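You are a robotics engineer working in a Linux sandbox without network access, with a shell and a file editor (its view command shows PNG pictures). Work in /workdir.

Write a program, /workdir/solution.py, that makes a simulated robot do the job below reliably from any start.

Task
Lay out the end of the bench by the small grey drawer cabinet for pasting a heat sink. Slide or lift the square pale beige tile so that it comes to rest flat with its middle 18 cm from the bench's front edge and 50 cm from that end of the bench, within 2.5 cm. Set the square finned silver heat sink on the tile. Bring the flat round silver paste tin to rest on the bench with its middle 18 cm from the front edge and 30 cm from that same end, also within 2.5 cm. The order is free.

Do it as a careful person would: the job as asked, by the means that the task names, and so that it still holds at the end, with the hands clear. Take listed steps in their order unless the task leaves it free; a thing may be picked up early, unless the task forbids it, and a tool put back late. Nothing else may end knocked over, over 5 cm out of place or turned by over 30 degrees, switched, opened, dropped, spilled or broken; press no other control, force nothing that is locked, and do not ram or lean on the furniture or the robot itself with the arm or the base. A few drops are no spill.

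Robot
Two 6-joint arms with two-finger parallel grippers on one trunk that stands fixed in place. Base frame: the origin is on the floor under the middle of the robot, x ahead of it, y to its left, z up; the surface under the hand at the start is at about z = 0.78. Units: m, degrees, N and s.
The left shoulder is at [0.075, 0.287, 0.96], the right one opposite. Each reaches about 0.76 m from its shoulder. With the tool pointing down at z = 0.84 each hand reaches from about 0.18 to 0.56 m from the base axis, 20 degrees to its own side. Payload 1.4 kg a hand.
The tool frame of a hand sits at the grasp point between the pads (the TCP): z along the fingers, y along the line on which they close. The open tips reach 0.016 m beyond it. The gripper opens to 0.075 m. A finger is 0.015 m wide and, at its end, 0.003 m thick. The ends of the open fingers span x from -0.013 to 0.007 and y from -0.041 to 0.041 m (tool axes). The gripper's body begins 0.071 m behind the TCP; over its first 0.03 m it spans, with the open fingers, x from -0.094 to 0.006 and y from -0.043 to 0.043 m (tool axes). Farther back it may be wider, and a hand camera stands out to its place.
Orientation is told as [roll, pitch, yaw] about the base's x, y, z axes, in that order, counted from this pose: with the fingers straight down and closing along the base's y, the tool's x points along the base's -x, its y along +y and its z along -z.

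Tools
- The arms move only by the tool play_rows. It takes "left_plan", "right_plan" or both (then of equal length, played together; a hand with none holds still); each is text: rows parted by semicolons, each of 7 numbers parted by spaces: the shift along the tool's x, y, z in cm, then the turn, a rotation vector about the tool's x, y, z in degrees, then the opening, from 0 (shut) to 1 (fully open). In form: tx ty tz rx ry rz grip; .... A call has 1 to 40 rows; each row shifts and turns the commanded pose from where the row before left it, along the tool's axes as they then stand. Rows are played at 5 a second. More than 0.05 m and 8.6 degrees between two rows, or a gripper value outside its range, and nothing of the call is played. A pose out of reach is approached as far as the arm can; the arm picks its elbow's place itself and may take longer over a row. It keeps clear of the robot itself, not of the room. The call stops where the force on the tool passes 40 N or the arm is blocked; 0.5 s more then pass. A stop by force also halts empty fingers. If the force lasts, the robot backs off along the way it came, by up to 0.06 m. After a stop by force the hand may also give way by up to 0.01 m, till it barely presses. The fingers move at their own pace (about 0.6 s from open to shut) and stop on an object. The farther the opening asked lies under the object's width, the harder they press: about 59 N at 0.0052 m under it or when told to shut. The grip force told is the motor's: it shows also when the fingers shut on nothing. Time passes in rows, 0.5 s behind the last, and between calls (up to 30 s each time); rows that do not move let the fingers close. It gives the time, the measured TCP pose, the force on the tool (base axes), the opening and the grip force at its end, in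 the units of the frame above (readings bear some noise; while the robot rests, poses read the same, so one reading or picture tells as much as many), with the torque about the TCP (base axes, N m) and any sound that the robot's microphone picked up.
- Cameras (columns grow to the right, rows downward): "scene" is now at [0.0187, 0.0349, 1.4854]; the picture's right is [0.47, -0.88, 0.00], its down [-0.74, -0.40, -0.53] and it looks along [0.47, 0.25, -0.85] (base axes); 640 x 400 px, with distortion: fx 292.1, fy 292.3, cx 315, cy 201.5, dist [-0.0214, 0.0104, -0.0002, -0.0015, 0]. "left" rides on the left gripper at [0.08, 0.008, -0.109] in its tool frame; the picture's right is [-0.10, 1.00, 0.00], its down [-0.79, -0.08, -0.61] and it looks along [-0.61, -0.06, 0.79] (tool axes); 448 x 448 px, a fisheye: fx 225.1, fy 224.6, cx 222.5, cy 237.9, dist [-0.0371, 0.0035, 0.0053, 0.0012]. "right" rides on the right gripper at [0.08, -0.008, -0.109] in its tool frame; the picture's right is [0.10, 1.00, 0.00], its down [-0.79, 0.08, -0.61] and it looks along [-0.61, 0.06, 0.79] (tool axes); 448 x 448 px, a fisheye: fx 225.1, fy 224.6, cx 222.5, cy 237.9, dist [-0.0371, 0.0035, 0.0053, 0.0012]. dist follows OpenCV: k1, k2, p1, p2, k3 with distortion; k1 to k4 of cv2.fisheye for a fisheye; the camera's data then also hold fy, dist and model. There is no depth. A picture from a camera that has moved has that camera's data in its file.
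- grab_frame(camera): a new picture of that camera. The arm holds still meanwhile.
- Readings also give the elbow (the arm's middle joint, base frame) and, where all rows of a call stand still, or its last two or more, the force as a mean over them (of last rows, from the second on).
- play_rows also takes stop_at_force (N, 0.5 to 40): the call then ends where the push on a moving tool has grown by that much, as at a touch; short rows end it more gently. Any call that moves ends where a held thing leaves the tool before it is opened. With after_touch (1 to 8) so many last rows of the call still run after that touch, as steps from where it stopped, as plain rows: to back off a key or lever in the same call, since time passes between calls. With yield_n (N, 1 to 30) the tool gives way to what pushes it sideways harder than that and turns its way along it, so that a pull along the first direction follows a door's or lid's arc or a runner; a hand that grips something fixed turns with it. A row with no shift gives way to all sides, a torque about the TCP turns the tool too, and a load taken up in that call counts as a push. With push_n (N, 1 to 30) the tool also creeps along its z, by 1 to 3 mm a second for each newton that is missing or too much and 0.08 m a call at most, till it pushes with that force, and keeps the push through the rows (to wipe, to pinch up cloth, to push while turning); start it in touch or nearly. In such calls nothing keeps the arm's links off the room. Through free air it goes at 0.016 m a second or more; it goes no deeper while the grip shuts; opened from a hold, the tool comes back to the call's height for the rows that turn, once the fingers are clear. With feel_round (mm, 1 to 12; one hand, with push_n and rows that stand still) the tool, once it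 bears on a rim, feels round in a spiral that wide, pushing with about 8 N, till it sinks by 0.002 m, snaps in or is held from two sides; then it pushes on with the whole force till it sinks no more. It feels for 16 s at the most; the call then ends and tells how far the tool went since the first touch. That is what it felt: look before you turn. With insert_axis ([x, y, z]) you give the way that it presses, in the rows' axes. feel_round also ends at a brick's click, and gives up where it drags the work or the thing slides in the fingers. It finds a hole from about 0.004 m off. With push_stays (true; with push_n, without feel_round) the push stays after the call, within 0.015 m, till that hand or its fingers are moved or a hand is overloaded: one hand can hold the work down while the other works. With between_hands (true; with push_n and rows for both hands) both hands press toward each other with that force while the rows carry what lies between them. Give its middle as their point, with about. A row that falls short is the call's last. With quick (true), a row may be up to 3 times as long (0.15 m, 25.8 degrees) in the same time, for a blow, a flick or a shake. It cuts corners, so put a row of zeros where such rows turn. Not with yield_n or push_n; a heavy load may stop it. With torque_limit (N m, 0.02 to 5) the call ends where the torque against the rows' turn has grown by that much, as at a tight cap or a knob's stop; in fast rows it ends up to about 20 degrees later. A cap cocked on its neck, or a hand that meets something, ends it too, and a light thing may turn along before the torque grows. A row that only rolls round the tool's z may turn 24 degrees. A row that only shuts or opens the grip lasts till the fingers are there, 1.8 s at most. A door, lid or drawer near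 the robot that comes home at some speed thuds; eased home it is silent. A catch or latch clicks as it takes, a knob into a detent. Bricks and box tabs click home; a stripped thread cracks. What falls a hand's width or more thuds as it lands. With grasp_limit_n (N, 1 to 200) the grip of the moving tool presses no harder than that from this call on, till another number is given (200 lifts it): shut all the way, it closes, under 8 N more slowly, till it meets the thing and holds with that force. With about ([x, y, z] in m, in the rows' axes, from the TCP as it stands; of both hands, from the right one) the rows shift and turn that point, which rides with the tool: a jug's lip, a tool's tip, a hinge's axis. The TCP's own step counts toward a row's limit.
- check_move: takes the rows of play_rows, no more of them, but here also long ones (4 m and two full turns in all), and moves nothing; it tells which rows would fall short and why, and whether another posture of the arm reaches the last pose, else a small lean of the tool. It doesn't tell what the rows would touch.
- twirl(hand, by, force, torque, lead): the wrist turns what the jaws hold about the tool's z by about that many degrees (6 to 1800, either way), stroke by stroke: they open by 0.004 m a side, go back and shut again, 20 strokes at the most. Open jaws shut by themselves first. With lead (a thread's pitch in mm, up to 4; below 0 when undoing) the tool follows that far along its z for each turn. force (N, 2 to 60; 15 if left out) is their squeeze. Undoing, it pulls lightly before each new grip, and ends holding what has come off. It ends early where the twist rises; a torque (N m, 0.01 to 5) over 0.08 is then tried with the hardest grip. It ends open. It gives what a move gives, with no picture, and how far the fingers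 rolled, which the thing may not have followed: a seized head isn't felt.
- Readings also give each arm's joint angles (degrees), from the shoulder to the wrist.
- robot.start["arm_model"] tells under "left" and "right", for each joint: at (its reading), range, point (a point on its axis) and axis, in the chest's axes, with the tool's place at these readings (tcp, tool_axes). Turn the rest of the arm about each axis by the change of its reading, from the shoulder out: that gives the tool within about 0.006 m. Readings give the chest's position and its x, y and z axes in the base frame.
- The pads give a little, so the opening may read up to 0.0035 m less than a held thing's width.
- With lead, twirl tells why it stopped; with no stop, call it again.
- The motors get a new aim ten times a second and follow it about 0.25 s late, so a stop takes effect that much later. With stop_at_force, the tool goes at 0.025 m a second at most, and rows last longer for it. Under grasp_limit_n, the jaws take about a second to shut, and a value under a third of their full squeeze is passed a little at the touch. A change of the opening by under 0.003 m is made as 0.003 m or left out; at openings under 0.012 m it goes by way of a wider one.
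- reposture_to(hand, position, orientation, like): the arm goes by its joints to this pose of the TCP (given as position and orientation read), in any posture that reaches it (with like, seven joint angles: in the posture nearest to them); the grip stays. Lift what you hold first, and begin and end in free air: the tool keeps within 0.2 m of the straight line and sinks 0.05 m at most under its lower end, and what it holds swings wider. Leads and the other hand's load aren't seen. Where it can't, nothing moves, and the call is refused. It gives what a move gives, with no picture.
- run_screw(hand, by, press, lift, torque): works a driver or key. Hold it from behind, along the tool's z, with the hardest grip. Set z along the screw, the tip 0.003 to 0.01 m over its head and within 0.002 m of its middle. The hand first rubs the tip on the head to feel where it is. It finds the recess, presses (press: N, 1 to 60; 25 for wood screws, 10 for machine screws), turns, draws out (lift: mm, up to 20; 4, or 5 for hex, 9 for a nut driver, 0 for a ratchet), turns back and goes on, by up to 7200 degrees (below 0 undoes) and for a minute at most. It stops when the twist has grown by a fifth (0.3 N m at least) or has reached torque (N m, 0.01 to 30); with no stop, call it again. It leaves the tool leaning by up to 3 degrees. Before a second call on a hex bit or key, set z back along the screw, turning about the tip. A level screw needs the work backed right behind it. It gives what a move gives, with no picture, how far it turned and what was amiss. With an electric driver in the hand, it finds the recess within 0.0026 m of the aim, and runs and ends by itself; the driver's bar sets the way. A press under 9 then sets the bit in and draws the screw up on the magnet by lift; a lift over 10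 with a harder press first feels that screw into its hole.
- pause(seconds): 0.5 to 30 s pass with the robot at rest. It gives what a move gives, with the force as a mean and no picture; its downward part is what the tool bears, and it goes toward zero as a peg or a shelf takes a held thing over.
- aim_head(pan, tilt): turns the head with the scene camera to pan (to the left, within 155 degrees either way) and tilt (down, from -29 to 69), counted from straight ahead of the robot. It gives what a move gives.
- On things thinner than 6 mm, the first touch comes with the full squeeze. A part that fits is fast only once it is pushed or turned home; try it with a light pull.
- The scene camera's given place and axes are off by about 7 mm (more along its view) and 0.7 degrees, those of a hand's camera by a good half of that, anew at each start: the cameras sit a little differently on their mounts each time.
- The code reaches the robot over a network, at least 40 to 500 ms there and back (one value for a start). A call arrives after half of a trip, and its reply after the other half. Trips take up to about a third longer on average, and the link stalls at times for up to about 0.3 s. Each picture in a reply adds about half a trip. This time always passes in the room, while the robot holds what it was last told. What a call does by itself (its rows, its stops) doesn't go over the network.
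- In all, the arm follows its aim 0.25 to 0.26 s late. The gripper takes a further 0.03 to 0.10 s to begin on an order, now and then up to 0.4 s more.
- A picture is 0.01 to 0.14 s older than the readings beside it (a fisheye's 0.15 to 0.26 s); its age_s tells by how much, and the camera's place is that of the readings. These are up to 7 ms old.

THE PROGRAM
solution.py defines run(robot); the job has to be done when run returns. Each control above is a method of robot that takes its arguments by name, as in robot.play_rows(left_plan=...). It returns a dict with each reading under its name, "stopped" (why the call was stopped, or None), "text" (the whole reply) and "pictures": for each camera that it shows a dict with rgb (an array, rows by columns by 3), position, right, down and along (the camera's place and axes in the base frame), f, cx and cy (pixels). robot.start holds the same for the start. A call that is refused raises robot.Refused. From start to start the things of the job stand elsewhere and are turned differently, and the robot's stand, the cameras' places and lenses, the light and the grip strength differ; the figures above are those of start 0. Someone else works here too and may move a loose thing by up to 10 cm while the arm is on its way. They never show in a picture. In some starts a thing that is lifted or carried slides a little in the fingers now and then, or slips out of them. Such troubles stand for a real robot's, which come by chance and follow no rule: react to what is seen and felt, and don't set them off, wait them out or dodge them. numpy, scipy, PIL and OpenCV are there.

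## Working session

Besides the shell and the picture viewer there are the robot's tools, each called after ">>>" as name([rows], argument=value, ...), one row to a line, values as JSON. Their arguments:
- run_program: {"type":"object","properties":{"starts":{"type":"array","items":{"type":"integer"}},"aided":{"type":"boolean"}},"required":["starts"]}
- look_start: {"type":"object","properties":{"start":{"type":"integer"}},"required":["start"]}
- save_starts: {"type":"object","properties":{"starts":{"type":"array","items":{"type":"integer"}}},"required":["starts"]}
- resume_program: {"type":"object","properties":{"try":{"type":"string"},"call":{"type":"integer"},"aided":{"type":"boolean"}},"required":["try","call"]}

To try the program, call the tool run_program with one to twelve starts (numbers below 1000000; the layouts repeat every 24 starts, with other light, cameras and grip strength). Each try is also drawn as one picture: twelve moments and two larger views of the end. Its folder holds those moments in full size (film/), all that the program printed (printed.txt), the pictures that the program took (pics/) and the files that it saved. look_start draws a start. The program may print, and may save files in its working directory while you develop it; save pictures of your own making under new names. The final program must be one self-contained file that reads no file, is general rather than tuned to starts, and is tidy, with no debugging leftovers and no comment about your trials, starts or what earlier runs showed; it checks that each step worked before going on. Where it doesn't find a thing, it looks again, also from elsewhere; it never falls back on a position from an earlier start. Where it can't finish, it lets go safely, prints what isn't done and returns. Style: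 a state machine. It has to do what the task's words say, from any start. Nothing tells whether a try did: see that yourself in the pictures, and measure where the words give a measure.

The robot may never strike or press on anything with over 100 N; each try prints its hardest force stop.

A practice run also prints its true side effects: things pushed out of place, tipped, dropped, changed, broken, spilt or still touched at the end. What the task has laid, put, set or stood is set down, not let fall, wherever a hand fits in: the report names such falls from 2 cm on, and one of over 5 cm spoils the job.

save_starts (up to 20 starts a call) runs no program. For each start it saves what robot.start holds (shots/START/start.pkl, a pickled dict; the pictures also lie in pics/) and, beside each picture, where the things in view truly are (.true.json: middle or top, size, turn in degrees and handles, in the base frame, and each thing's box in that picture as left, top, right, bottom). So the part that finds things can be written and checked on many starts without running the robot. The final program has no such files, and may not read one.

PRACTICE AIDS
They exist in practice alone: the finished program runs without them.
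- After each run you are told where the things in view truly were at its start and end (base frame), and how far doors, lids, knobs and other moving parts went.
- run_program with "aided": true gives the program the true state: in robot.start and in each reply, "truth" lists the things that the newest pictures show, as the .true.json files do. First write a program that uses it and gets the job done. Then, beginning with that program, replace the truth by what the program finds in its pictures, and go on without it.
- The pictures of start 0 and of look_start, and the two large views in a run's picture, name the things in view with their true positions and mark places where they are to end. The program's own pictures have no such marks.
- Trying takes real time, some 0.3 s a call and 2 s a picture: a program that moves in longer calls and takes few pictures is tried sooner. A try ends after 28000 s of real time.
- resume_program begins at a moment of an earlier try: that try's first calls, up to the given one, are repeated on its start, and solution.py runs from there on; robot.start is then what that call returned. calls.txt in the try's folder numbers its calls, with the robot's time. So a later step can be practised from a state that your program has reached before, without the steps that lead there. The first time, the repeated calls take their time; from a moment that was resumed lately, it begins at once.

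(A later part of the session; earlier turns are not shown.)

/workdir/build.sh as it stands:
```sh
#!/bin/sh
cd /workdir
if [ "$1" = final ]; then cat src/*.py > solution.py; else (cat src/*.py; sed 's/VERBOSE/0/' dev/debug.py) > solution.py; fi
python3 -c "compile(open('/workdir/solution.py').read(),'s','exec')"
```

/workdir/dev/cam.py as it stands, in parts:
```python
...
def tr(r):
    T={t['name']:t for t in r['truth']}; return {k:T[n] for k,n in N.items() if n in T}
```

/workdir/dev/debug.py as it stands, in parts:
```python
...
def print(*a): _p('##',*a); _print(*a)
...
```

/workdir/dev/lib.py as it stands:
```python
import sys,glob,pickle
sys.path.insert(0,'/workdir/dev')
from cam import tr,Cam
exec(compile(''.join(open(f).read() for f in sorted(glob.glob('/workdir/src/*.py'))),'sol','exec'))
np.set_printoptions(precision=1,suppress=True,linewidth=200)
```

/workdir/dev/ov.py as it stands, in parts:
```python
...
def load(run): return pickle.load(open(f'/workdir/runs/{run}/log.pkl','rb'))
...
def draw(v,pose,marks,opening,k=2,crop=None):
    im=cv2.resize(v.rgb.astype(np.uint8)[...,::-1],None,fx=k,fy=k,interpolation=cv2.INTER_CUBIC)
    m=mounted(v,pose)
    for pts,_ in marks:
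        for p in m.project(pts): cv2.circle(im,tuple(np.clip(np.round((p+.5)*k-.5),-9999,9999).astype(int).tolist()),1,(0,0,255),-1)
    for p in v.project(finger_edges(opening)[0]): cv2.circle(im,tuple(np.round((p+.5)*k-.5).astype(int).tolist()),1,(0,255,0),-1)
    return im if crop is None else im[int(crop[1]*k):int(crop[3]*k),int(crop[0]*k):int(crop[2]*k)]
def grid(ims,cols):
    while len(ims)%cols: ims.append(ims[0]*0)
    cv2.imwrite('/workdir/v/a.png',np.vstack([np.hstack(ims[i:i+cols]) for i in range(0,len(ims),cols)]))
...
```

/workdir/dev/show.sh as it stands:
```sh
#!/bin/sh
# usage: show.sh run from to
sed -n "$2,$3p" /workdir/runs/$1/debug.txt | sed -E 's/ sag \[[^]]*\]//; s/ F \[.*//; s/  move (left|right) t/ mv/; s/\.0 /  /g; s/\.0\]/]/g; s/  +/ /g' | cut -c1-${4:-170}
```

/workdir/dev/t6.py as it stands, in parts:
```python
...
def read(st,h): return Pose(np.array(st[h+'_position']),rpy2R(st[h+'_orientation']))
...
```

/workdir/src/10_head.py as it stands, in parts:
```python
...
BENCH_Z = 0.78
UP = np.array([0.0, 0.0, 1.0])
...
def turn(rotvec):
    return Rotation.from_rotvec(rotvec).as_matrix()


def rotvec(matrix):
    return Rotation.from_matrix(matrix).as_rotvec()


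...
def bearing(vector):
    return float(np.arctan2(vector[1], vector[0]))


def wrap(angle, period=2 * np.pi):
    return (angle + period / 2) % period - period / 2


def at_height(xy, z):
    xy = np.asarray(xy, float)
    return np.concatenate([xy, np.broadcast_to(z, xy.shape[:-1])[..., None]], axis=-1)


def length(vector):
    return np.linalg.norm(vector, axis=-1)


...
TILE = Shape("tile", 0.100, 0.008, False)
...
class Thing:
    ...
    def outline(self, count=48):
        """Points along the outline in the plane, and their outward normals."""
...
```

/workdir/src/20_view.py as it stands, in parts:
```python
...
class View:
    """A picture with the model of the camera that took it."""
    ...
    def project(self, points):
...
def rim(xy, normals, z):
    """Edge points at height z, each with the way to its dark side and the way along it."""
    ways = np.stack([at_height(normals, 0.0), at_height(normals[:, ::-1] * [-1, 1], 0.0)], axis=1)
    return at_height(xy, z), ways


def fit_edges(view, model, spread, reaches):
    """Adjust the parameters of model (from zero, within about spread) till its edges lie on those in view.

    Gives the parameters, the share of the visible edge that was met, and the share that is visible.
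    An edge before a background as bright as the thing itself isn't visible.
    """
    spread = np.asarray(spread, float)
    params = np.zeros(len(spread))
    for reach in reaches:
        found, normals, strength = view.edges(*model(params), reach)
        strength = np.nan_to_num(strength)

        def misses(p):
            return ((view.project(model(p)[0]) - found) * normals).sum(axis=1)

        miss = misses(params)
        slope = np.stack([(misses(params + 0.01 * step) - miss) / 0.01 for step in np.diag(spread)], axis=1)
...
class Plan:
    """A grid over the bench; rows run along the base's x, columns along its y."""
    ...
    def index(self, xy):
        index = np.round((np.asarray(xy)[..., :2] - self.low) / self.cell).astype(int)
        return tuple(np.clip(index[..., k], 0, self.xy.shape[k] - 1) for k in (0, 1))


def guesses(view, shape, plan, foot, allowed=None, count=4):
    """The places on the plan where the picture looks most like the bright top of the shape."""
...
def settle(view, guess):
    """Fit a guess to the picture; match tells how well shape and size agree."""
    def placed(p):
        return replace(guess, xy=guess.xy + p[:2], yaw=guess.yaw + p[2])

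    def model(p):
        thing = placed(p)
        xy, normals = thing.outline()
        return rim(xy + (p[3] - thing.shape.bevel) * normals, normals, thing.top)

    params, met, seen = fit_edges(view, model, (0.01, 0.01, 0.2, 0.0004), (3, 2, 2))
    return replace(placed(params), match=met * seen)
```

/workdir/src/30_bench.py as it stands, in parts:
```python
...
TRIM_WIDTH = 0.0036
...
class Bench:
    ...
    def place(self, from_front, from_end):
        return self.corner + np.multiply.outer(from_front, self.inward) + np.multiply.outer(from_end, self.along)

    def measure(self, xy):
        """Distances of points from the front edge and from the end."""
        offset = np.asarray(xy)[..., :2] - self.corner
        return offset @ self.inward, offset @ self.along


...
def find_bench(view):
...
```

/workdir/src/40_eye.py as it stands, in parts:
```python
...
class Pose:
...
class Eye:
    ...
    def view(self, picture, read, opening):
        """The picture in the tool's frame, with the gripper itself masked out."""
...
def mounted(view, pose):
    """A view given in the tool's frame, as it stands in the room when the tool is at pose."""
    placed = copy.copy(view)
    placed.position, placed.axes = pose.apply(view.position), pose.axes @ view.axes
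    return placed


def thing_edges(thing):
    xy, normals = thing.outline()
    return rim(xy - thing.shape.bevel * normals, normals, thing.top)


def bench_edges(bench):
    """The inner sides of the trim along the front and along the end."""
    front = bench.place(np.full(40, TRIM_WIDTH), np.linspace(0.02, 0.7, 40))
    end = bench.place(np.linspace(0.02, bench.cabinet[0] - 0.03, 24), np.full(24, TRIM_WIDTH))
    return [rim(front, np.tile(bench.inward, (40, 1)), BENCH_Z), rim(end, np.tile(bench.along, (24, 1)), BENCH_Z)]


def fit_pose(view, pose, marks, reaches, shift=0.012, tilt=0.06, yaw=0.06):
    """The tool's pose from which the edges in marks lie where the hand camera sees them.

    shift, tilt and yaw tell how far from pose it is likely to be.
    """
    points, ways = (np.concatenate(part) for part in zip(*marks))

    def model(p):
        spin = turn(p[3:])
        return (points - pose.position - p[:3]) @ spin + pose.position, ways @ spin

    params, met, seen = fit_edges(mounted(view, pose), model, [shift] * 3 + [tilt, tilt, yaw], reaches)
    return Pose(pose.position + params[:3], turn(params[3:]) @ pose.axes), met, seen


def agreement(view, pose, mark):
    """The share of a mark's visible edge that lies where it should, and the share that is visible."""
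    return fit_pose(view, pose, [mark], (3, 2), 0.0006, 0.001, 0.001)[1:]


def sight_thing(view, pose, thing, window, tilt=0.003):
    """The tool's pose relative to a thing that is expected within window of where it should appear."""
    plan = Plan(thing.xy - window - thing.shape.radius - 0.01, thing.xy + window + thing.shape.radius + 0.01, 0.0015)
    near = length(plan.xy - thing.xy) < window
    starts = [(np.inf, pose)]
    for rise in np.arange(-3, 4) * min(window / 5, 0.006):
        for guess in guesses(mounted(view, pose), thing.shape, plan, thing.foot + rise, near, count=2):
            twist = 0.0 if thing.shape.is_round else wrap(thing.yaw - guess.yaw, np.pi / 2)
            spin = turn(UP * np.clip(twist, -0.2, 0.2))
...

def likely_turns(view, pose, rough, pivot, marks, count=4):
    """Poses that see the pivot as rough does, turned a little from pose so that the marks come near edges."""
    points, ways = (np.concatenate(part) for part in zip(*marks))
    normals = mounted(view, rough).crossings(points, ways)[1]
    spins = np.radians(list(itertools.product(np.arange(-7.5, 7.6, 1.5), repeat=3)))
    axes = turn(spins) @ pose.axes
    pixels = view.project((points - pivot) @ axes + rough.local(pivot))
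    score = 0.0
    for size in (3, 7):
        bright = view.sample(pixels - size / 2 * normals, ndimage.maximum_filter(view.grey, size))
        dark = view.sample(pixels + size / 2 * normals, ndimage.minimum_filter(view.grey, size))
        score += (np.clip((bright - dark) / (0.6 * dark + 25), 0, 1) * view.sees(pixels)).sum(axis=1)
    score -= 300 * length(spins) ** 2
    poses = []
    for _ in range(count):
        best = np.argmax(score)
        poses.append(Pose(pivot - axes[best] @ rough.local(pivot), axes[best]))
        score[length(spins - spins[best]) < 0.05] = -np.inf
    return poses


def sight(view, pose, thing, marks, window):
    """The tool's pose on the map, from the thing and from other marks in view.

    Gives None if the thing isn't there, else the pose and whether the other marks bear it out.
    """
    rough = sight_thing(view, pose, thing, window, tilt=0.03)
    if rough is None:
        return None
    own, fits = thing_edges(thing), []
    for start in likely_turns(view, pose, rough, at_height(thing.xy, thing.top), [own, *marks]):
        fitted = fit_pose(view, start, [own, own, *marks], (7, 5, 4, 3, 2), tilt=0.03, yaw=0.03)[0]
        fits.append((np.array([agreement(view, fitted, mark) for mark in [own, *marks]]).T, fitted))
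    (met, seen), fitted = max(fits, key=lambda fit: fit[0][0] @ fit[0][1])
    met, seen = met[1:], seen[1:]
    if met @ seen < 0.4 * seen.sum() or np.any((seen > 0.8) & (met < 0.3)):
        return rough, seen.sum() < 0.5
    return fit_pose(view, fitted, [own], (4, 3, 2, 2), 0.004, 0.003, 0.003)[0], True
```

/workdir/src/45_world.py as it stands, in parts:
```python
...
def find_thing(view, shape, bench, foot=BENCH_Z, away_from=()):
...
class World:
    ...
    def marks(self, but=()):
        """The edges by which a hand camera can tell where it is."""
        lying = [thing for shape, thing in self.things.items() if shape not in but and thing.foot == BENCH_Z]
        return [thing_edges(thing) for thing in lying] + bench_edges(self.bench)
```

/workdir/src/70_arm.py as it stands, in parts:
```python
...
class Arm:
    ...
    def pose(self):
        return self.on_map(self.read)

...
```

View /workdir/v/a.png

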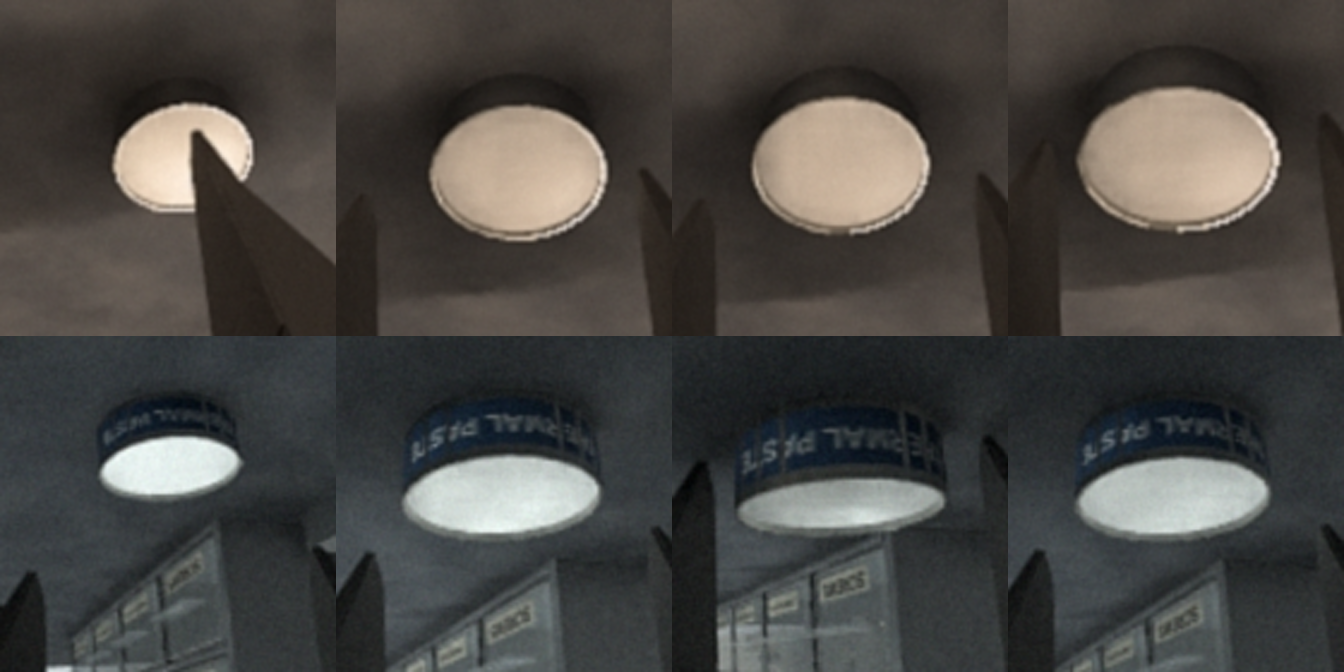

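```bash
cd /workdir; python3 - <<'E'
import re
p='src/20_view.py'; s=open(p).read()
s=s.replace('''def fit_edges(view, model, spread, reaches):
    """Adjust the parameters of model (from zero, within about spread) till its edges lie on those in view.
''','''def fit_edges(view, model, spread, reaches, start=0.0):
    """Adjust the parameters of model (likely within spread of zero) till its edges lie on those in view.
''').replace("    params = np.zeros(len(spread))\n    for reach","    params = np.zeros(len(spread)) + start\n    for reach")
s=s.replace("return rim(xy + (p[3] - thing.shape.bevel) * normals, normals, thing.top)","return rim(xy + (p[3] - thing.shape.bevel) * normals, normals, thing.top)")
s=s.replace("(0.01, 0.01, 0.2, 0.0004), (3, 2, 2))","(0.01, 0.01, 0.2, 0.0004 + guess.shape.bevel / 2), (3, 2, 2))")
open(p,'w').write(s)
p='src/40_eye.py'; s=open(p).read()
a=s.index('def thing_edges'); b=s.index('def likely_turns')
s=s[:a]+'''def thing_edges(thing):
    """A mark: edge points, their ways, and by how much the light may make each seem farther in or out."""
    xy, normals = thing.outline()
    return *rim(xy - thing.shape.bevel * normals, normals, thing.top), np.full(len(xy), thing.shape.bevel)


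def bench_edges(bench):
    """The inner sides of the trim along the front and along the end, as marks."""
    front = bench.place(np.full(40, TRIM_WIDTH), np.linspace(0.02, 0.7, 40))
    end = bench.place(np.linspace(0.02, bench.cabinet[0] - 0.03, 24), np.full(24, TRIM_WIDTH))
    return [(*rim(xy, np.tile(normal, (len(xy), 1)), BENCH_Z), np.zeros(len(xy)))
            for xy, normal in ((front, bench.inward), (end, bench.along))]


def fit_pose(view, pose, marks, reaches, shift, tilt, yaw, height=None):
    """The tool's pose from which the edges in marks lie where the hand camera sees them.

    shift, tilt and yaw tell how far from pose it is likely to be; height is its likeliest height.
    """
    points, ways, slack = (np.concatenate(part) for part in zip(*marks))
    likely = at_height(pose.position[:2], pose.position[2] if height is None else height)

    def model(p):
        spin = turn(p[3:6])
        return (points + p[6] * slack[:, None] * ways[:, 0] - likely - p[:3]) @ spin + pose.position, ways @ spin

    params, met, seen = fit_edges(mounted(view, pose), model, [shift, shift, shift / 2, tilt, tilt, yaw, 1.0], reaches,
                                  start=np.pad(pose.position - likely, (0, 4)))
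    return Pose(likely + params[:3], turn(params[3:6]) @ pose.axes), met, seen


def agreement(view, pose, mark):
    """The share of a mark's visible edge that lies where it should, and the share that is visible."""
    return fit_pose(view, pose, [mark], (3, 2), 0.0006, 0.001, 0.001)[1:]


def sight_thing(view, pose, thing, window, tilt=0.003):
    """The tool's pose relative to a thing that is expected within window of where it should appear."""
    plan = Plan(thing.xy - window - thing.shape.radius - 0.01, thing.xy + window + thing.shape.radius + 0.01, 0.0015)
    near = length(plan.xy - thing.xy) < window
    starts = [(np.inf, pose)]
    for rise in np.arange(-3, 4) * min(window / 5, 0.006):
        for guess in guesses(mounted(view, pose), thing.shape, plan, thing.foot + rise, near, count=2):
            twist = 0.0 if thing.shape.is_round else wrap(thing.yaw - guess.yaw, np.pi / 2)
            spin = turn(UP * np.clip(twist, -0.2, 0.2))
            position = at_height(thing.xy, thing.top) + spin @ (pose.position - at_height(guess.xy, guess.top))
            starts.append((guess.match, Pose(position, spin @ pose.axes)))
    best, best_score = None, 0.0
    for _, start in sorted(starts, key=lambda item: -item[0])[:6]:
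        fitted, met, seen = fit_pose(view, start, [thing_edges(thing)], (6, 4, 3, 2, 2), window / 4, tilt,
                                     0.003 if thing.shape.is_round else 0.06, pose.position[2])
        if length(rotvec(fitted.axes @ pose.axes.T)) > 0.25 or abs(fitted.position[2] - pose.position[2]) > 0.03:
            continue
        if met > 0.72 and seen > 0.35 and met * seen > best_score:
            best, best_score = fitted, met * seen
    return best


'''+s[b:]
s=s.replace('''    points, ways = (np.concatenate(part) for part in zip(*marks))
    normals = mounted''','''    points, ways, _ = (np.concatenate(part) for part in zip(*marks))
    normals = mounted''')
s=s.replace("(7, 5, 4, 3, 2), tilt=0.03, yaw=0.03)[0]","(7, 5, 4, 3, 2), 0.012, 0.03, 0.03)[0]")
open(p,'w').write(s)
E
sed -i 's/for pts,_ in marks:/for pts,*_ in marks:/' dev/ov.py; cd dev; python3 t11.py 011_start27 011_start28; ls ../runs
```

```text
011_start27 1 right tile True [-19.    1.6   4.8] [ 0.8 -5.5 -1.7] 1.0/1.0 0.9/1.0 0.8/1.0 1.0/0.6 1.0/0.3 0.7s
011_start27 2 right tile    [-20.4   1.2   2. ] [ 0.4 -5.5 -1.9] 1.0/1.0 0.9/0.9 0.7/1.0 0.9/0.4 1.0/0.1 0.4s
011_start27 15 right tile True [-3.5 -6.4  4.8] [ 0.1 -6.5 -1.5] 1.0/1.0 0.0/0.0 0.0/0.0 0.0/0.0 0.0/0.0 0.6s
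011_start27 16 right tile    [-3.3 -7.   4.6] [ 0.5 -6.5 -1.3] 1.0/1.0 0.0/0.0 0.0/0.0 0.0/0.0 0.0/0.0 0.4s
011_start27 24 left paste tin True [-4.1 -6.8  2.4] [2.1 2.8 0.3] 1.0/0.8 0.0/0.0 1.0/1.0 0.6/0.3 0.9/0.8 0.2s
011_start27 26 left paste tin True [-3.9 -6.6  2. ] [2.  2.9 0.2] 1.0/0.8 0.0/0.0 1.0/1.0 0.6/0.3 0.8/0.8 0.2s
011_start27 27 left paste tin    [-4.  -4.3 -1.5] [1.8 3.  0.2] 1.0/1.0 0.0/0.0 1.0/0.6 0.3/0.2 0.0/0.0 0.0s
011_start27 28 left paste tin    [-3.9 -5.9 -4.1] [1.8 2.9 0.2] 1.0/1.0 0.0/0.0 0.7/0.3 0.0/0.3 0.0/0.0 0.0s
011_start27 29 left paste tin    [-4.6 -5.6 -4.2] [1.8 2.9 0.2] 0.9/1.0 0.0/0.0 0.9/0.3 0.1/0.2 0.0/0.0 0.0s
011_start27 34 left heat sink True [-4.5 -5.4  2.4] [2.6 3.4 1.2] 1.0/1.0 0.0/0.0 0.0/0.0 1.0/0.1 1.0/0.7 0.4s
011_start27 35 left heat sink    [-7.5 -5.8  1.1] [3.  3.  0.9] 0.9/0.7 0.0/0.0 0.0/0.0 0.0/0.0 0.9/0.7 0.2s
011_start27 36 left heat sink    [-7.7 -6.4  1.3] [2.9 2.9 1.1] 0.9/0.6 0.0/0.0 0.0/0.0 0.0/0.0 0.9/0.7 0.2s
011_start27 37 heat sink NONE
011_start27 39 left heat sink True [-5.9 -5.6  2. ] [2.6 3.1 1.1] 1.0/1.0 0.0/0.0 0.0/0.0 0.9/0.1 1.0/0.7 0.4s
011_start27 40 left heat sink    [-8.2 -6.6  0. ] [3.  2.7 0.9] 1.0/0.7 0.0/0.0 0.0/0.0 0.0/0.0 0.9/0.7 0.2s
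011_start27 41 left heat sink    [-8.4 -7.   0.8] [2.9 2.7 0.9] 0.9/0.8 0.0/0.0 0.0/0.0 0.0/0.0 0.9/0.7 0.2s
011_start27 42 heat sink NONE
011_start27 44 left heat sink True [-5.4 -5.6  1.2] [2.7 3.2 1.1] 1.0/1.0 0.0/0.0 0.0/0.0 0.9/0.1 1.0/0.7 0.4s
011_start27 45 left heat sink    [-8.1 -5.   0.8] [3.1 2.8 1.2] 1.0/0.7 0.0/0.0 0.0/0.0 0.0/0.0 0.9/0.7 0.2s
011_start27 46 left heat sink    [-9.1 -7.   1.8] [3.  2.8 2.1] 1.0/0.4 0.0/0.0 0.0/0.0 0.0/0.0 0.8/0.6 0.2s
011_start28 1 right tile True [ 7.8 14.8  8.2] [ 0.8 -5.5  2.8] 1.0/1.0 0.9/0.7 1.0/1.0 0.0/0.5 0.9/0.7 0.6s
011_start28 2 right tile    [ 7.6 14.3  6.7] [ 0.4 -5.5  2.9] 1.0/1.0 0.7/0.6 0.9/1.0 0.1/0.4 0.7/0.7 0.4s
011_start28 14 left paste tin True [1.7 2.4 7.5] [ 4.3 -1.4 -3.6] 1.0/1.0 0.0/0.0 0.9/0.8 0.0/0.0 1.0/0.7 0.2s
011_start28 15 left paste tin    [-2.7  1.2 11.1] [ 4.2 -1.9 -3.6] 0.8/1.0 0.0/0.0 0.7/0.4 0.0/0.0 0.4/0.6 0.1s
011_start28 16 left paste tin    [-10.9  -4.5  12.3] [ 4.2 -2.  -3.6] 0.8/0.9 0.0/0.0 0.7/0.2 0.0/0.0 0.1/0.6 0.1s
011_start28 18 left paste tin True [5. 3. 6.] [ 4.4 -1.5 -3.5] 1.0/1.0 0.0/0.0 1.0/0.4 0.0/0.0 0.9/0.8 0.2s
011_start28 19 left paste tin    [-2.4  0.8 10.8] [ 4.3 -1.9 -3.5] 0.9/1.0 0.0/0.0 0.7/0.4 0.0/0.0 0.3/0.6 0.0s
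011_start28 20 left paste tin    [-9.3 -3.6 12.1] [ 4.4 -2.  -3.5] 0.8/1.0 0.0/0.0 0.6/0.2 0.0/0.0 0.0/0.6 0.0s
002_start1
004_start0
005_start0
006_start0
007_start24
007_start25
007_start26
007_start27
007_start28
007_start29
007_start30
007_start31
008_start17
008_start8
009_start27
010_start27
011_start27
011_start28
```

```bash
cd /workdir; sed -i 's/np.full(len(xy), thing.shape.bevel)/np.full(len(xy), 2 * thing.shape.bevel)/' src/40_eye.py; cd dev; python3 t11.py 011_start27 011_start28 | grep tin; cd ..; ./build.sh
```

```text
011_start27 24 left paste tin True [-4.1 -6.1  3. ] [2.  2.8 0.3] 1.0/0.8 0.0/0.0 1.0/1.0 0.6/0.3 0.9/0.8 0.2s
011_start27 26 left paste tin True [-4.  -6.1  2.6] [2.  2.9 0.2] 1.0/0.8 0.0/0.0 1.0/1.0 0.6/0.3 0.9/0.8 0.2s
011_start27 27 left paste tin    [-3.5 -2.3  1. ] [1.9 2.9 0.2] 1.0/1.0 0.0/0.0 0.8/0.6 0.2/0.2 0.0/0.0 0.1s
011_start27 28 left paste tin    [-2.8 -2.3  0.6] [1.8 2.9 0.2] 1.0/1.0 0.0/0.0 0.9/0.6 0.4/0.2 0.0/0.0 0.1s
011_start27 29 left paste tin    [-3.3 -1.5  0.2] [1.8 2.9 0.2] 0.9/1.0 0.0/0.0 0.9/0.5 0.3/0.2 0.0/0.0 0.0s
011_start28 14 left paste tin True [1.1 2.3 7.8] [ 4.3 -1.4 -3.7] 1.0/1.0 0.0/0.0 0.9/0.8 0.0/0.0 1.0/0.7 0.2s
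011_start28 15 left paste tin    [-4.2  0.5 11.9] [ 4.2 -2.  -3.7] 0.8/1.0 0.0/0.0 0.7/0.4 0.0/0.0 0.3/0.6 0.0s
011_start28 16 paste tin NONE
011_start28 18 left paste tin True [3.9 3.1 6.4] [ 4.4 -1.6 -3.9] 1.0/1.0 0.0/0.0 1.0/0.4 0.0/0.0 1.0/0.8 0.2s
011_start28 19 left paste tin    [1.8 3.2 8.6] [ 4.3 -2.1 -3.9] 0.8/1.0 0.0/0.0 1.0/0.3 0.0/0.0 0.8/0.6 0.0s
011_start28 20 paste tin NONE
```

>>> run_program(starts=[27,28], aided=true)

```text
start 27: the program ran to its end; ended at 195 s after 119 calls; force stops 0; side effects: none; picture: runs/012_start27/film.png
truly, at the start (base frame, m): ceramic tile middle [0.333, 0.068, 0.784], turned 138.0 degrees; repair bench middle [0.884, -1.01, 0.39], turned -180.0 degrees; spare heat sink middle [0.439, 0.304, 0.791], turned -25.0 degrees; thermal paste tin middle [0.454, 0.177, 0.789], turned -54.0 degrees; top left small parts cabinet drawer middle [0.605, 0.27, 1.028], slid to 0.0 (shut 0.0, open 0.125); second left small parts cabinet drawer middle [0.605, 0.27, 0.955], slid to 0.0 (shut 0.0, open 0.125); job card middle [0.575, -0.06, 0.78], turned -99.0 degrees; third left small parts cabinet drawer middle [0.605, 0.27, 0.882], slid to 0.0 (shut 0.0, open 0.125); grey block battery middle [0.555, -0.238, 0.803], turned -172.0 degrees; bottom left small parts cabinet drawer middle [0.605, 0.27, 0.809], slid to 0.0 (shut 0.0, open 0.125); button board middle [0.63, -0.17, 0.786], turned -163.0 degrees; top second small parts cabinet drawer middle [0.702, 0.27, 1.028], slid to 0.0 (shut 0.0, open 0.125); second second small parts cabinet drawer middle [0.702, 0.27, 0.955], slid to 0.0 (shut 0.0, open 0.125); purple block battery middle [0.618, -0.288, 0.803], turned 142.0 degrees; green block battery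 middle [0.655, -0.245, 0.803], turned -155.0 degrees; ink pad middle [0.69, -0.07, 0.785], turned -167.0 degrees
truly, at the end (base frame, m): ceramic tile middle [0.421, -0.135, 0.784], turned 150.0 degrees; repair bench middle [0.884, -1.01, 0.39], turned -180.0 degrees; spare heat sink middle [0.433, -0.133, 0.799], turned -121.0 degrees; thermal paste tin middle [0.419, 0.063, 0.789], turned -54.0 degrees; top left small parts cabinet drawer middle [0.605, 0.27, 1.028], slid to 0.0 (shut 0.0, open 0.125); second left small parts cabinet drawer middle [0.605, 0.27, 0.955], slid to 0.0 (shut 0.0, open 0.125); third left small parts cabinet drawer middle [0.605, 0.27, 0.882], slid to 0.0 (shut 0.0, open 0.125); grey block battery middle [0.555, -0.238, 0.803], turned -172.0 degrees; spare capacitor middle [0.61, 0.231, 0.872], turned 171.0 degrees
truly, parts that move: top left small parts cabinet drawer slides from 0 (shut) to 125 (open) mm: 0 at the start, 0 to 0 on the way, 0 at the end; second left small parts cabinet drawer slides from 0 (shut) to 125 (open) mm: 0 at the start, 0 to 0 on the way, 0 at the end; third left small parts cabinet drawer slides from 0 (shut) to 125 (open) mm: 0 at the start, 0 to 0 on the way, 0 at the end; bottom left small parts cabinet drawer slides from 0 (shut) to 125 (open) mm: 0 at the start, 0 to 0 on the way, 0 at the end; top second small parts cabinet drawer slides from 0 (shut) to 125 (open) mm: 0 at the start, 0 to 0 on the way, 0 at the end; second second small parts cabinet drawer slides from 0 (shut) to 125 (open) mm: 0 at the start, 0 to 0 on the way, 0 at the end; third second small parts cabinet drawer slides from 0 (shut) to 125 (open) mm: 0 at the start, 0 to 0 on the way, 0 at the end; bottom second small parts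 cabinet drawer slides from 0 (shut) to 125 (open) mm: 0 at the start, 0 to 0 on the way, 0 at the end
{'tile': 222, 'heat sink': 261, 'paste tin': 122}
approach: this way is out of reach
{'tile': 222, 'heat sink': 261, 'paste tin': 122}
{'tile': 12, 'heat sink': 452, 'paste tin': 122}
{'tile': 5, 'heat sink': 446, 'paste tin': 122}
{'tile': 5, 'heat sink': 446, 'paste tin': 3}

start 28: the program ran to its end; ended at 159 s after 100 calls; force stops 0; side effects: none; picture: runs/012_start28/film.png
truly, at the start (base frame, m): ceramic tile middle [0.477, -0.046, 0.784], turned 53.0 degrees; repair bench middle [0.934, -1.01, 0.39], turned 180.0 degrees; spare heat sink middle [0.556, 0.277, 0.791], turned 91.0 degrees; thermal paste tin middle [0.518, 0.13, 0.789], turned -142.0 degrees; second left small parts cabinet drawer middle [0.655, 0.27, 0.955], slid to 0.0 (shut 0.0, open 0.125); spare capacitor middle [0.66, 0.231, 0.872], turned 171.0 degrees; top left small parts cabinet drawer middle [0.655, 0.27, 1.028], slid to 0.0 (shut 0.0, open 0.125); third left small parts cabinet drawer middle [0.655, 0.27, 0.882], slid to 0.0 (shut 0.0, open 0.125); bottom left small parts cabinet drawer middle [0.655, 0.27, 0.809], slid to 0.0 (shut 0.0, open 0.125); second second small parts cabinet drawer middle [0.752, 0.27, 0.955], slid to 0.0 (shut 0.0, open 0.125); job card middle [0.625, -0.06, 0.78], turned -99.0 degrees; top second small parts cabinet drawer middle [0.752, 0.27, 1.028], slid to 0.0 (shut 0.0, open 0.125); third second small parts cabinet drawer middle [0.752, 0.27, 0.882], slid to 0.0 (shut 0.0, open 0.125); bottom second small parts cabinet drawer middle [0.752, 0.27, 0.809], slid to 0.0 (shut 0.0, open 0.125); grey block battery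 middle [0.605, -0.238, 0.803], turned -172.0 degrees
truly, at the end (base frame, m): ceramic tile middle [0.471, -0.134, 0.784], turned 49.0 degrees; repair bench middle [0.934, -1.01, 0.39], turned 180.0 degrees; spare heat sink middle [0.477, -0.139, 0.799], turned 49.0 degrees; thermal paste tin middle [0.468, 0.055, 0.789], turned -142.0 degrees
truly, parts that move: second left small parts cabinet drawer slides from 0 (shut) to 125 (open) mm: 0 at the start, 0 to 0 on the way, 0 at the end; top left small parts cabinet drawer slides from 0 (shut) to 125 (open) mm: 0 at the start, 0 to 0 on the way, 0 at the end; third left small parts cabinet drawer slides from 0 (shut) to 125 (open) mm: 0 at the start, 0 to 0 on the way, 0 at the end; bottom left small parts cabinet drawer slides from 0 (shut) to 125 (open) mm: 0 at the start, 0 to 0 on the way, 0 at the end; second second small parts cabinet drawer slides from 0 (shut) to 125 (open) mm: 0 at the start, 0 to 0 on the way, 0 at the end; top second small parts cabinet drawer slides from 0 (shut) to 125 (open) mm: 0 at the start, 0 to 0 on the way, 0 at the end; third second small parts cabinet drawer slides from 0 (shut) to 125 (open) mm: 0 at the start, 0 to 0 on the way, 0 at the end; bottom second small parts cabinet drawer slides from 0 (shut) to 125 (open) mm: 0 at the start, 0 to 0 on the way, 0 at the end
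{'tile': 95, 'heat sink': 334, 'paste tin': 88}
{'tile': 7, 'heat sink': 422, 'paste tin': 88}
{'tile': 7, 'heat sink': 422, 'paste tin': 4}
{'tile': 6, 'heat sink': 10, 'paste tin': 4}
{'tile': 6, 'heat sink': 7, 'paste tin': 4}
```

```bash
cd /workdir/dev; grep -n "^[A-Z]\|plan\|world" ../runs/012_start28/debug.txt | cut -c1-250 | tail -32; cat > t14.py <<'E'
from ov import *
ims=[]
for run in sys.argv[1:]:
    st,log=load(run); r=[r for r in log if r['cam']=='scene'][-1]; v=View(r['pic']); b=find_bench(v)
    c=v.project(at_height(b.place(.18,.5),.79)); x,y=int(c[0]),int(c[1]); h=50
    im=v.rgb.astype(np.uint8)[...,::-1]
    ims.append(cv2.resize(im[y-h:y+h,x-h:x+h],None,fx=4,fy=4,interpolation=cv2.INTER_CUBIC))
grid(ims,min(4,len(ims)))
E
python3 t14.py 012_start27 012_start28
```

```text
14:PUSH t 17.3 call 9
36:WITHDRAW t 34.8 call 24
38:SURVEY t 37.8 call 26
40:CHOOSE t 42.9 call 29
42:  world [295.5 367.8] ang 0.1 [312.0 166.0] tile [478.2 -125.5] uw[181.8 493.7] y49 f0 m1.00 heat sink [563.5 287.4] uw[267.9 80.9] y1 f0 m1.00 paste tin [526.9 139.6] uw[231.0 228.7] y0 f0 m1.00
43:  plan Carry paste tin left yaw -70 tilt 20 lean 0 -> [476.0 68.2] [180.0 300.0]
44:APPROACH t 42.9 call 29
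51:GRASP t 53.4 call 34
52:CARRY t 57.3 call 36
61:SET_DOWN t 64.9 call 44
63:WITHDRAW t 69.8 call 47
65:SURVEY t 73.0 call 49
67:CHOOSE t 78.4 call 52
69:  world [295.5 367.8] ang 0.1 [312.0 166.0] tile [478.2 -125.5] uw[181.8 493.7] y49 f0 m1.00 heat sink [563.5 287.4] uw[267.9 80.9] y1 f0 m1.00 paste tin [476.1 64.1] uw[180.1 304.1] y0 f0 m1.00
70:  plan Carry heat sink left yaw 1 tilt 44 lean 0 -> [478.2 -125.5] [181.8 493.7]
71:APPROACH t 78.4 call 52
78:GRASP t 91.0 call 57
79:CARRY t 94.6 call 59
89:SET_DOWN t 109.0 call 68
91:WITHDRAW t 115.0 call 71
93:SURVEY t 117.9 call 73
95:CHOOSE t 124.2 call 76
97:  world [295.4 367.8] ang 0.1 [314.0 164.0] tile [478.5 -125.8] uw[182.1 494.0] y49 f0 m0.84 heat sink [480.2 -135.8] uw[183.8 504.0] y49 f8 m0.76 paste tin [476.1 64.1] uw[180.1 304.1] y0 f0 m1.00
98:  plan Carry heat sink right yaw 49 tilt 20 lean 0 -> [478.5 -125.8] [182.1 494.0]
99:APPROACH t 124.2 call 76
109:GRASP t 136.4 call 83
110:CARRY t 139.8 call 85
118:SET_DOWN t 145.6 call 92
120:WITHDRAW t 150.6 call 95
122:SURVEY t 153.6 call 97
124:CHOOSE t 158.4 call 100
126:  world [295.5 367.8] ang 0.1 [314.0 164.0] tile [478.6 -125.9] uw[182.2 494.1] y49 f0 m0.87 heat sink [483.8 -130.4] uw[187.4 498.6] y49 f8 m0.74 paste tin [476.1 64.1] uw[180.1 304.1] y0 f0 m1.00
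```

View /workdir/v/a.png

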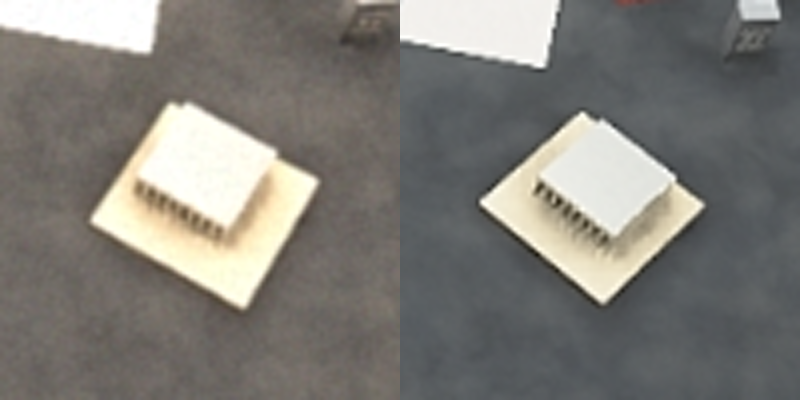

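```bash
cd /workdir/dev; ./show.sh 012_start28 70 92; grep -n "CARRY\|SET_DOWN\|plan" ../runs/012_start27/debug.txt | tail -3; tail -22 ../runs/012_start27/debug.txt | grep -o "pic [0-9]* [a-z]*" | tr '\n' ' '
```

```text
 plan Carry heat sink left yaw 1 tilt 44 lean 0 -> [478.2 -125.5] [181.8 493.7]
APPROACH t 78.4 call 52
 pic 17 left call 54 tile [471 -134 784] y49 t0 sink [556 277 791] y91 t0 tin [468 55 789] y-142 t0
 correct by [-4.7 1.3 4.7] [2.2 0.4 1.7] shift [6.5 11.8 10.1] [4 -3.6 -2.7] tipz 73.6
 mv 88.5 to [551.7 287.3 830.7] err [-0.7 1 -0.8] [0 0.3 -0.4] tipz 34.2 op 75 sp 134
 pic 18 left call 56 tile [471 -134 784] y49 t0 sink [556 277 791] y91 t0 tin [468 55 789] y-142 t0
 correct by [-1.8 -2 0.4] [0 0.1 -0.2] shift [4.7 9.8 10.5] [4 -3.5 -2.9] tipz 34.6
 mv 91 to [551.7 287.3 800.7] err [0.3 0.1 0.8] [-0.2 -0 0.2] tipz 5.8 op 75 sp 132
GRASP t 91 call 57
CARRY t 94.6 call 59
 mv 96.1 to [552.2 287.2 834.3] err [-4.4 -0.3 -6.7] [0.1 1 -0.2] tipz 31.8 op 59.8 sp 135
 mv 97.2 to [552.2 287.2 834.3] err [-1.1 0 -2.7] [0.3 0.6 0.1] tipz 35.9 op 59.8 sp 136
 pic 19 left call 62 tile [471 -134 784] y49 t0 sink [555 278 821] y91 t1 tin [468 55 789] y-142 t0
 mv 102.3 to [510.2 84.8 834.3] err [-0 -1.7 1.8] [-0.2 -0.1 0.3] tipz 40.5 op 59.8 sp 143
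 pic 20 left call 64 tile [471 -134 784] y49 t0 sink [515 67 825] y70 t0 tin [468 55 789] y-142 t0
 mv 105.3 to [495.9 9.2 842.3] err [-1.2 2 0.2] [0.1 0.1 0.2] tipz 46.8 op 59.8 sp 126
 pic 21 left call 66 tile [471 -134 784] y49 t0 sink [499 -10 831] y49 t1 tin [468 55 789] y-142 t0
 mv 109 to [469.6 -118.1 842.3] err [-0.3 -1 0.4] [-0.4 -0.1 -0.4] tipz 47.1 op 59.8 sp 62
 pic 22 left call 68 tile [471 -134 784] y49 t0 sink [472 -142 830] y49 t1 tin [468 55 789] y-142 t0
SET_DOWN t 109 call 68
 mv 112.4 to [469.6 -118.1 804.3] err [1.3 -3.4 7.9] [-0.7 -0.3 -0.1] tipz 16.6 op 59.8 sp 65
WITHDRAW t 115 call 71
 mv 117.9 to [472 -120.8 845.6] err [-0.6 1.3 -5.1] [0.2 0.2 0.1] tipz 44.9 op 74.7 sp 61
133:  plan Carry heat sink left yaw 66 tilt 35 lean 0 -> [418.8 -149.3] [184.5 502.5]
145:CARRY t 163.4 call 102
155:SET_DOWN t 179.6 call 111
pic 36 left pic 37 left pic 38 left pic 39 left pic 40 left pic 41 scene 
```

```bash
cd /workdir/dev; python3 ov.py 012_start28 19 21 22 012_start27 37 39 40
```

```text
(no output)
```

View /workdir/v/a.png

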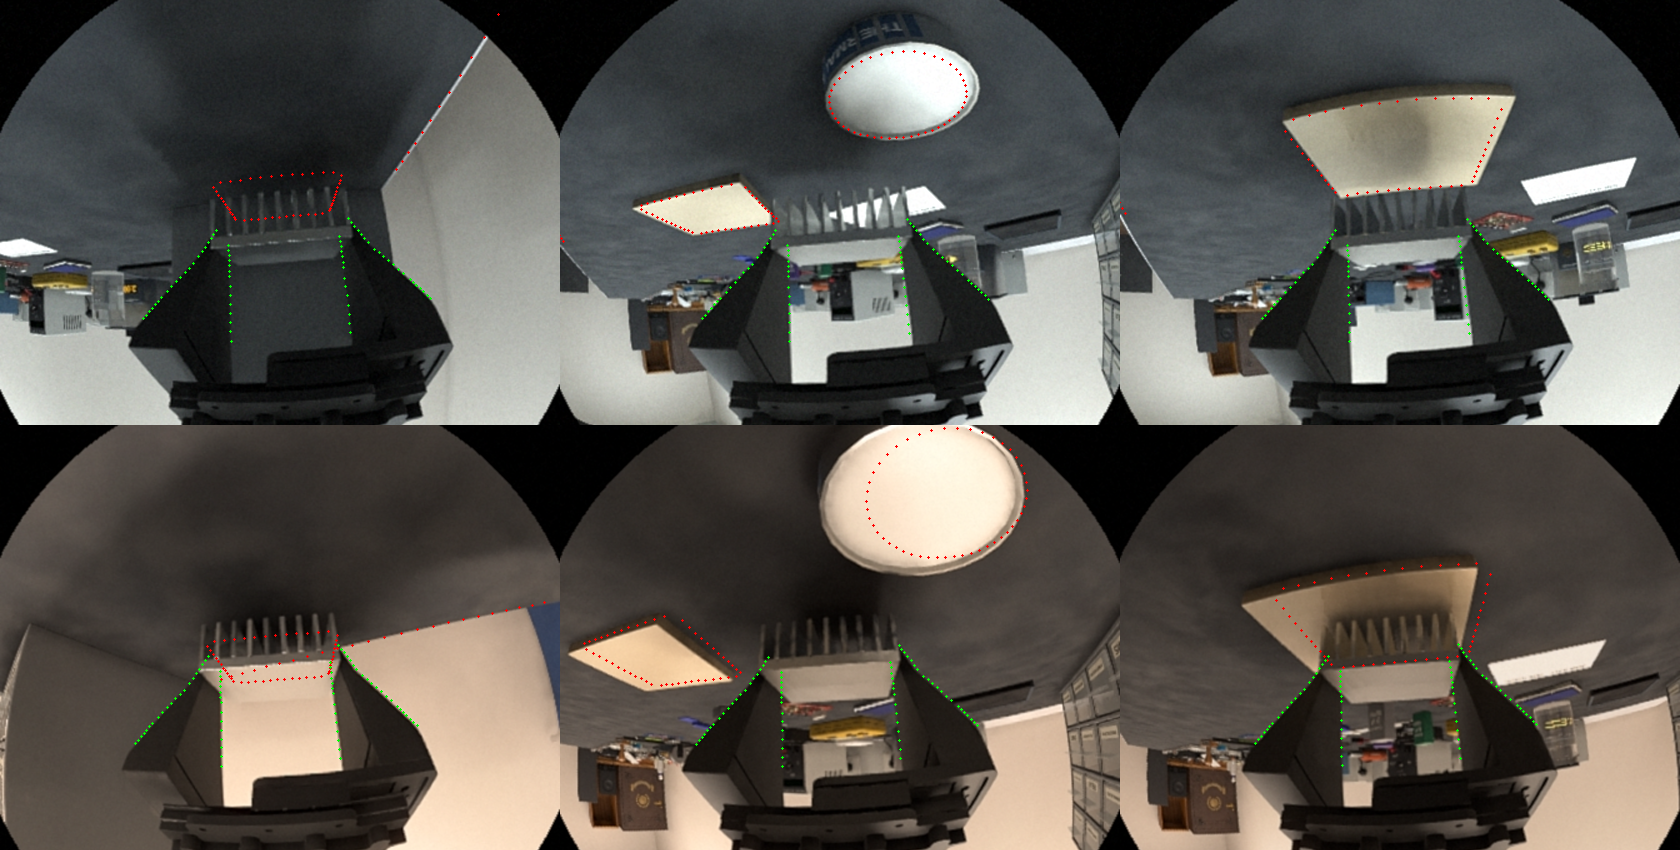

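```bash
cd /workdir/dev; cat worlds.py; cat > t15.py <<'E'
from lib import *
import os
for f in sorted(glob.glob('/workdir/shots/*/start.pkl'),key=lambda f:int(f.split('/')[-2])):
    st=pickle.load(open(f,'rb')); v=View(st['pictures']['scene']); 
    import json
    tj=glob.glob(os.path.dirname(f)+'/pics/*scene*.true.json')[0]; T=json.load(open(tj)); T=T if isinstance(T,list) else T.get('things',T)
    out=[]
    for n in ('ceramic tile','spare heat sink','thermal paste tin'):
        t=[t for t in T if t['name']==n]
        if not t: out.append('-'); continue
        p=v.project(np.array(t[0]['centre'])+[0,0,.008]).astype(int)
        out.append(np.median(v.rgb[p[1]-3:p[1]+4,p[0]-3:p[0]+4].reshape(-1,3),axis=0).astype(int))
    print(f.split('/')[-2],*out)
E
python3 t15.py
```

```text
from lib import *
import json,types
def truth_world(s):
    T={}
    for c in ['scene','left','right']:
        for t in json.load(open(f'/workdir/shots/{s}/pics/000_{c}.true.json'))['things']: T[t['name']]=t
    T=tr({'truth':list(T.values())}); st=pickle.load(open(f'/workdir/shots/{s}/start.pkl','rb'))
    fx=T['bench']['centre'][0]-0.644; ey=T['bench']['centre'][1]+1.37
    bench=Bench(np.array([fx,ey]),np.array([1.,0]),np.array([0,-1.]),(0.313,0.165))
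    c0,low,dist=pickle.load(open('/workdir/dev/clutter.pkl','rb'))
    cl=Clutter.__new__(Clutter); lo=low-c0+bench.corner; cl.plan=Plan(lo,lo+(np.array(dist.shape)-0.5)*0.004,0.004); cl.distance=dist
    th={sh:Thing(sh,np.array(T[n]['centre'][:2]),np.radians(T[n]['yaw'])) for n,sh in (('tile',TILE),('sink',SINK),('tin',TIN))}
    return World(bench,th,cl),{h:Arm(types.SimpleNamespace(start=st),h) for h in HANDS}
def ang(p):
    e=Rotation.from_matrix(p.axes@TOOL_DOWN).as_euler('yxz',degrees=True); return 'yaw %.0f tilt %.0f lean %.0f'%(e[2],-e[0],e[1])
def desc(w,L,j):
    if j is None: return 'NONE'
    g=j.goal if isinstance(j,Push) else j.goal.xy
    return f"{type(j).__name__} {j.thing.shape.name} {j.hand} {ang(j.contact)} clr {clearance(w,L[j.hand],[j.contact],j.opening,[j.thing.shape])[0]*1e3:.0f} sp {L[j.hand].spare(j.contact)*1e3:.0f} ->{np.round(w.bench.measure(g),2).tolist()}"+('' if isinstance(j,Push) else f" h{(j.route[0].foot-j.thing.foot)*1e3:.0f}")
0 [255 255 229] [131 126 127] [58 55 54]
1 [255 255 255] [255 254 253] [255 254 254]
2 [249 253 233] [172 182 183] [250 255 255]
3 [247 255 255] [241 244 232] [112 110 101]
4 [253 236 196] [121 118 112] [43 40 37]
5 [217 214 202] [118 123 120] [216 216 212]
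6 [255 240 203] [34 32 31] [255 255 254]
7 [249 249 228] [102 104 102] [249 255 255]
8 [255 255 255] [45 46 44] [255 255 255]
9 [250 253 241] [174 178 173] [250 254 255]
10 [255 255 246] [36 36 35] [255 255 255]
11 [255 255 221] [66 61 56] [255 254 253]
12 [248 238 215] [88 80 73] [249 239 239]
13 [224 229 234] [208 212 208] [227 231 237]
14 [249 248 249] [247 246 246] [247 247 248]
15 [255 251 224] [90 92 90] [255 255 255]
16 [240 233 206] [43 39 37] [59 55 51]
17 [73 73 72] [37 36 35] [249 251 248]
18 [255 255 231] [58 57 52] [255 255 255]
19 [238 234 224] [23 22 22] [244 246 250]
20 [255 255 255] [255 255 254] [255 255 255]
21 [243 234 214] [231 228 226] [242 242 243]
22 [227 221 201] [104  97  92] [228 224 217]
23 [255 255 228] [242 240 223] [255 255 255]
```

```bash
cd /workdir/dev; cat > t16.py <<'E'
from lib import *
import json
E=[]
for s in range(24):
    st=pickle.load(open(f'/workdir/shots/{s}/start.pkl','rb')); v=View(st['pictures']['scene'])
    T={}
    for c in ['scene','left','right']:
        for t in json.load(open(f'/workdir/shots/{s}/pics/000_{c}.true.json'))['things']: T[t['name']]=t
    T=tr({'truth':list(T.values())}); fx=T['bench']['centre'][0]-0.644; ey=T['bench']['centre'][1]+1.37
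    b=find_bench(v)
    if b is None: print(s,'none'); continue
    t=find_thing(v,TILE,b)
    if t is None: print(s,'no tile'); continue
    c=T['tile']['centre']; tu,tw=c[0]-fx,ey-c[1]; u,w=b.measure(t.xy)
    print(s,'true %.0f %.0f err %.1f %.1f  scale w %.1f%% ang %.1f'%(tu*1e3,tw*1e3,(u-tu)*1e3,(w-tw)*1e3,(w/tw-1)*100,np.degrees(bearing(b.inward))))
E
python3 t16.py; for r in 007_start24 007_start25 007_start26 007_start29 007_start30 007_start31; do ls ../runs/$r | tr '\n' ' '; echo; done | head -2
```

```text
0 true 200 318 err 3.1 2.0  scale w 0.6% ang -0.4
1 true 102 316 err 3.6 8.6  scale w 2.7% ang 0.3
2 true 115 311 err -0.4 -2.0  scale w -0.6% ang -0.3
3 true 93 292 err -0.2 -2.0  scale w -0.7% ang -0.3
4 true 187 406 err -0.6 -0.8  scale w -0.2% ang -0.6
5 true 106 293 err 1.7 4.3  scale w 1.5% ang 0.4
6 true 51 354 err 0.7 1.8  scale w 0.5% ang -0.1
7 true 167 252 err -2.6 -5.7  scale w -2.3% ang 0.5
8 none
9 true 73 313 err 0.6 -1.0  scale w -0.3% ang -0.2
10 true 98 207 err 1.3 0.4  scale w 0.2% ang 0.7
11 true 160 412 err -0.4 0.0  scale w 0.0% ang -0.1
12 true 79 323 err 0.4 -1.6  scale w -0.5% ang -0.4
13 true 87 237 err 2.1 1.7  scale w 0.7% ang -0.2
14 true 77 224 err 0.3 -1.9  scale w -0.8% ang 0.2
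15 true 53 348 err 0.7 2.0  scale w 0.6% ang -0.3
16 true 142 318 err 2.7 4.1  scale w 1.3% ang -0.7
17 none
18 true 82 372 err 1.2 1.9  scale w 0.5% ang 0.1
19 true 113 247 err 0.9 -2.3  scale w -0.9% ang 0.2
20 true 51 364 err 0.5 0.3  scale w 0.1% ang 1.0
21 true 175 288 err -1.1 -4.4  scale w -1.5% ang 0.3
22 true 80 290 err 1.7 3.4  scale w 1.2% ang -0.6
23 true 136 292 err 2.3 -0.6  scale w -0.2% ang 0.3
calls.txt film film.png log.pkl pics printed.txt solution.py 
calls.txt film film.png log.pkl pics printed.txt solution.py 
```

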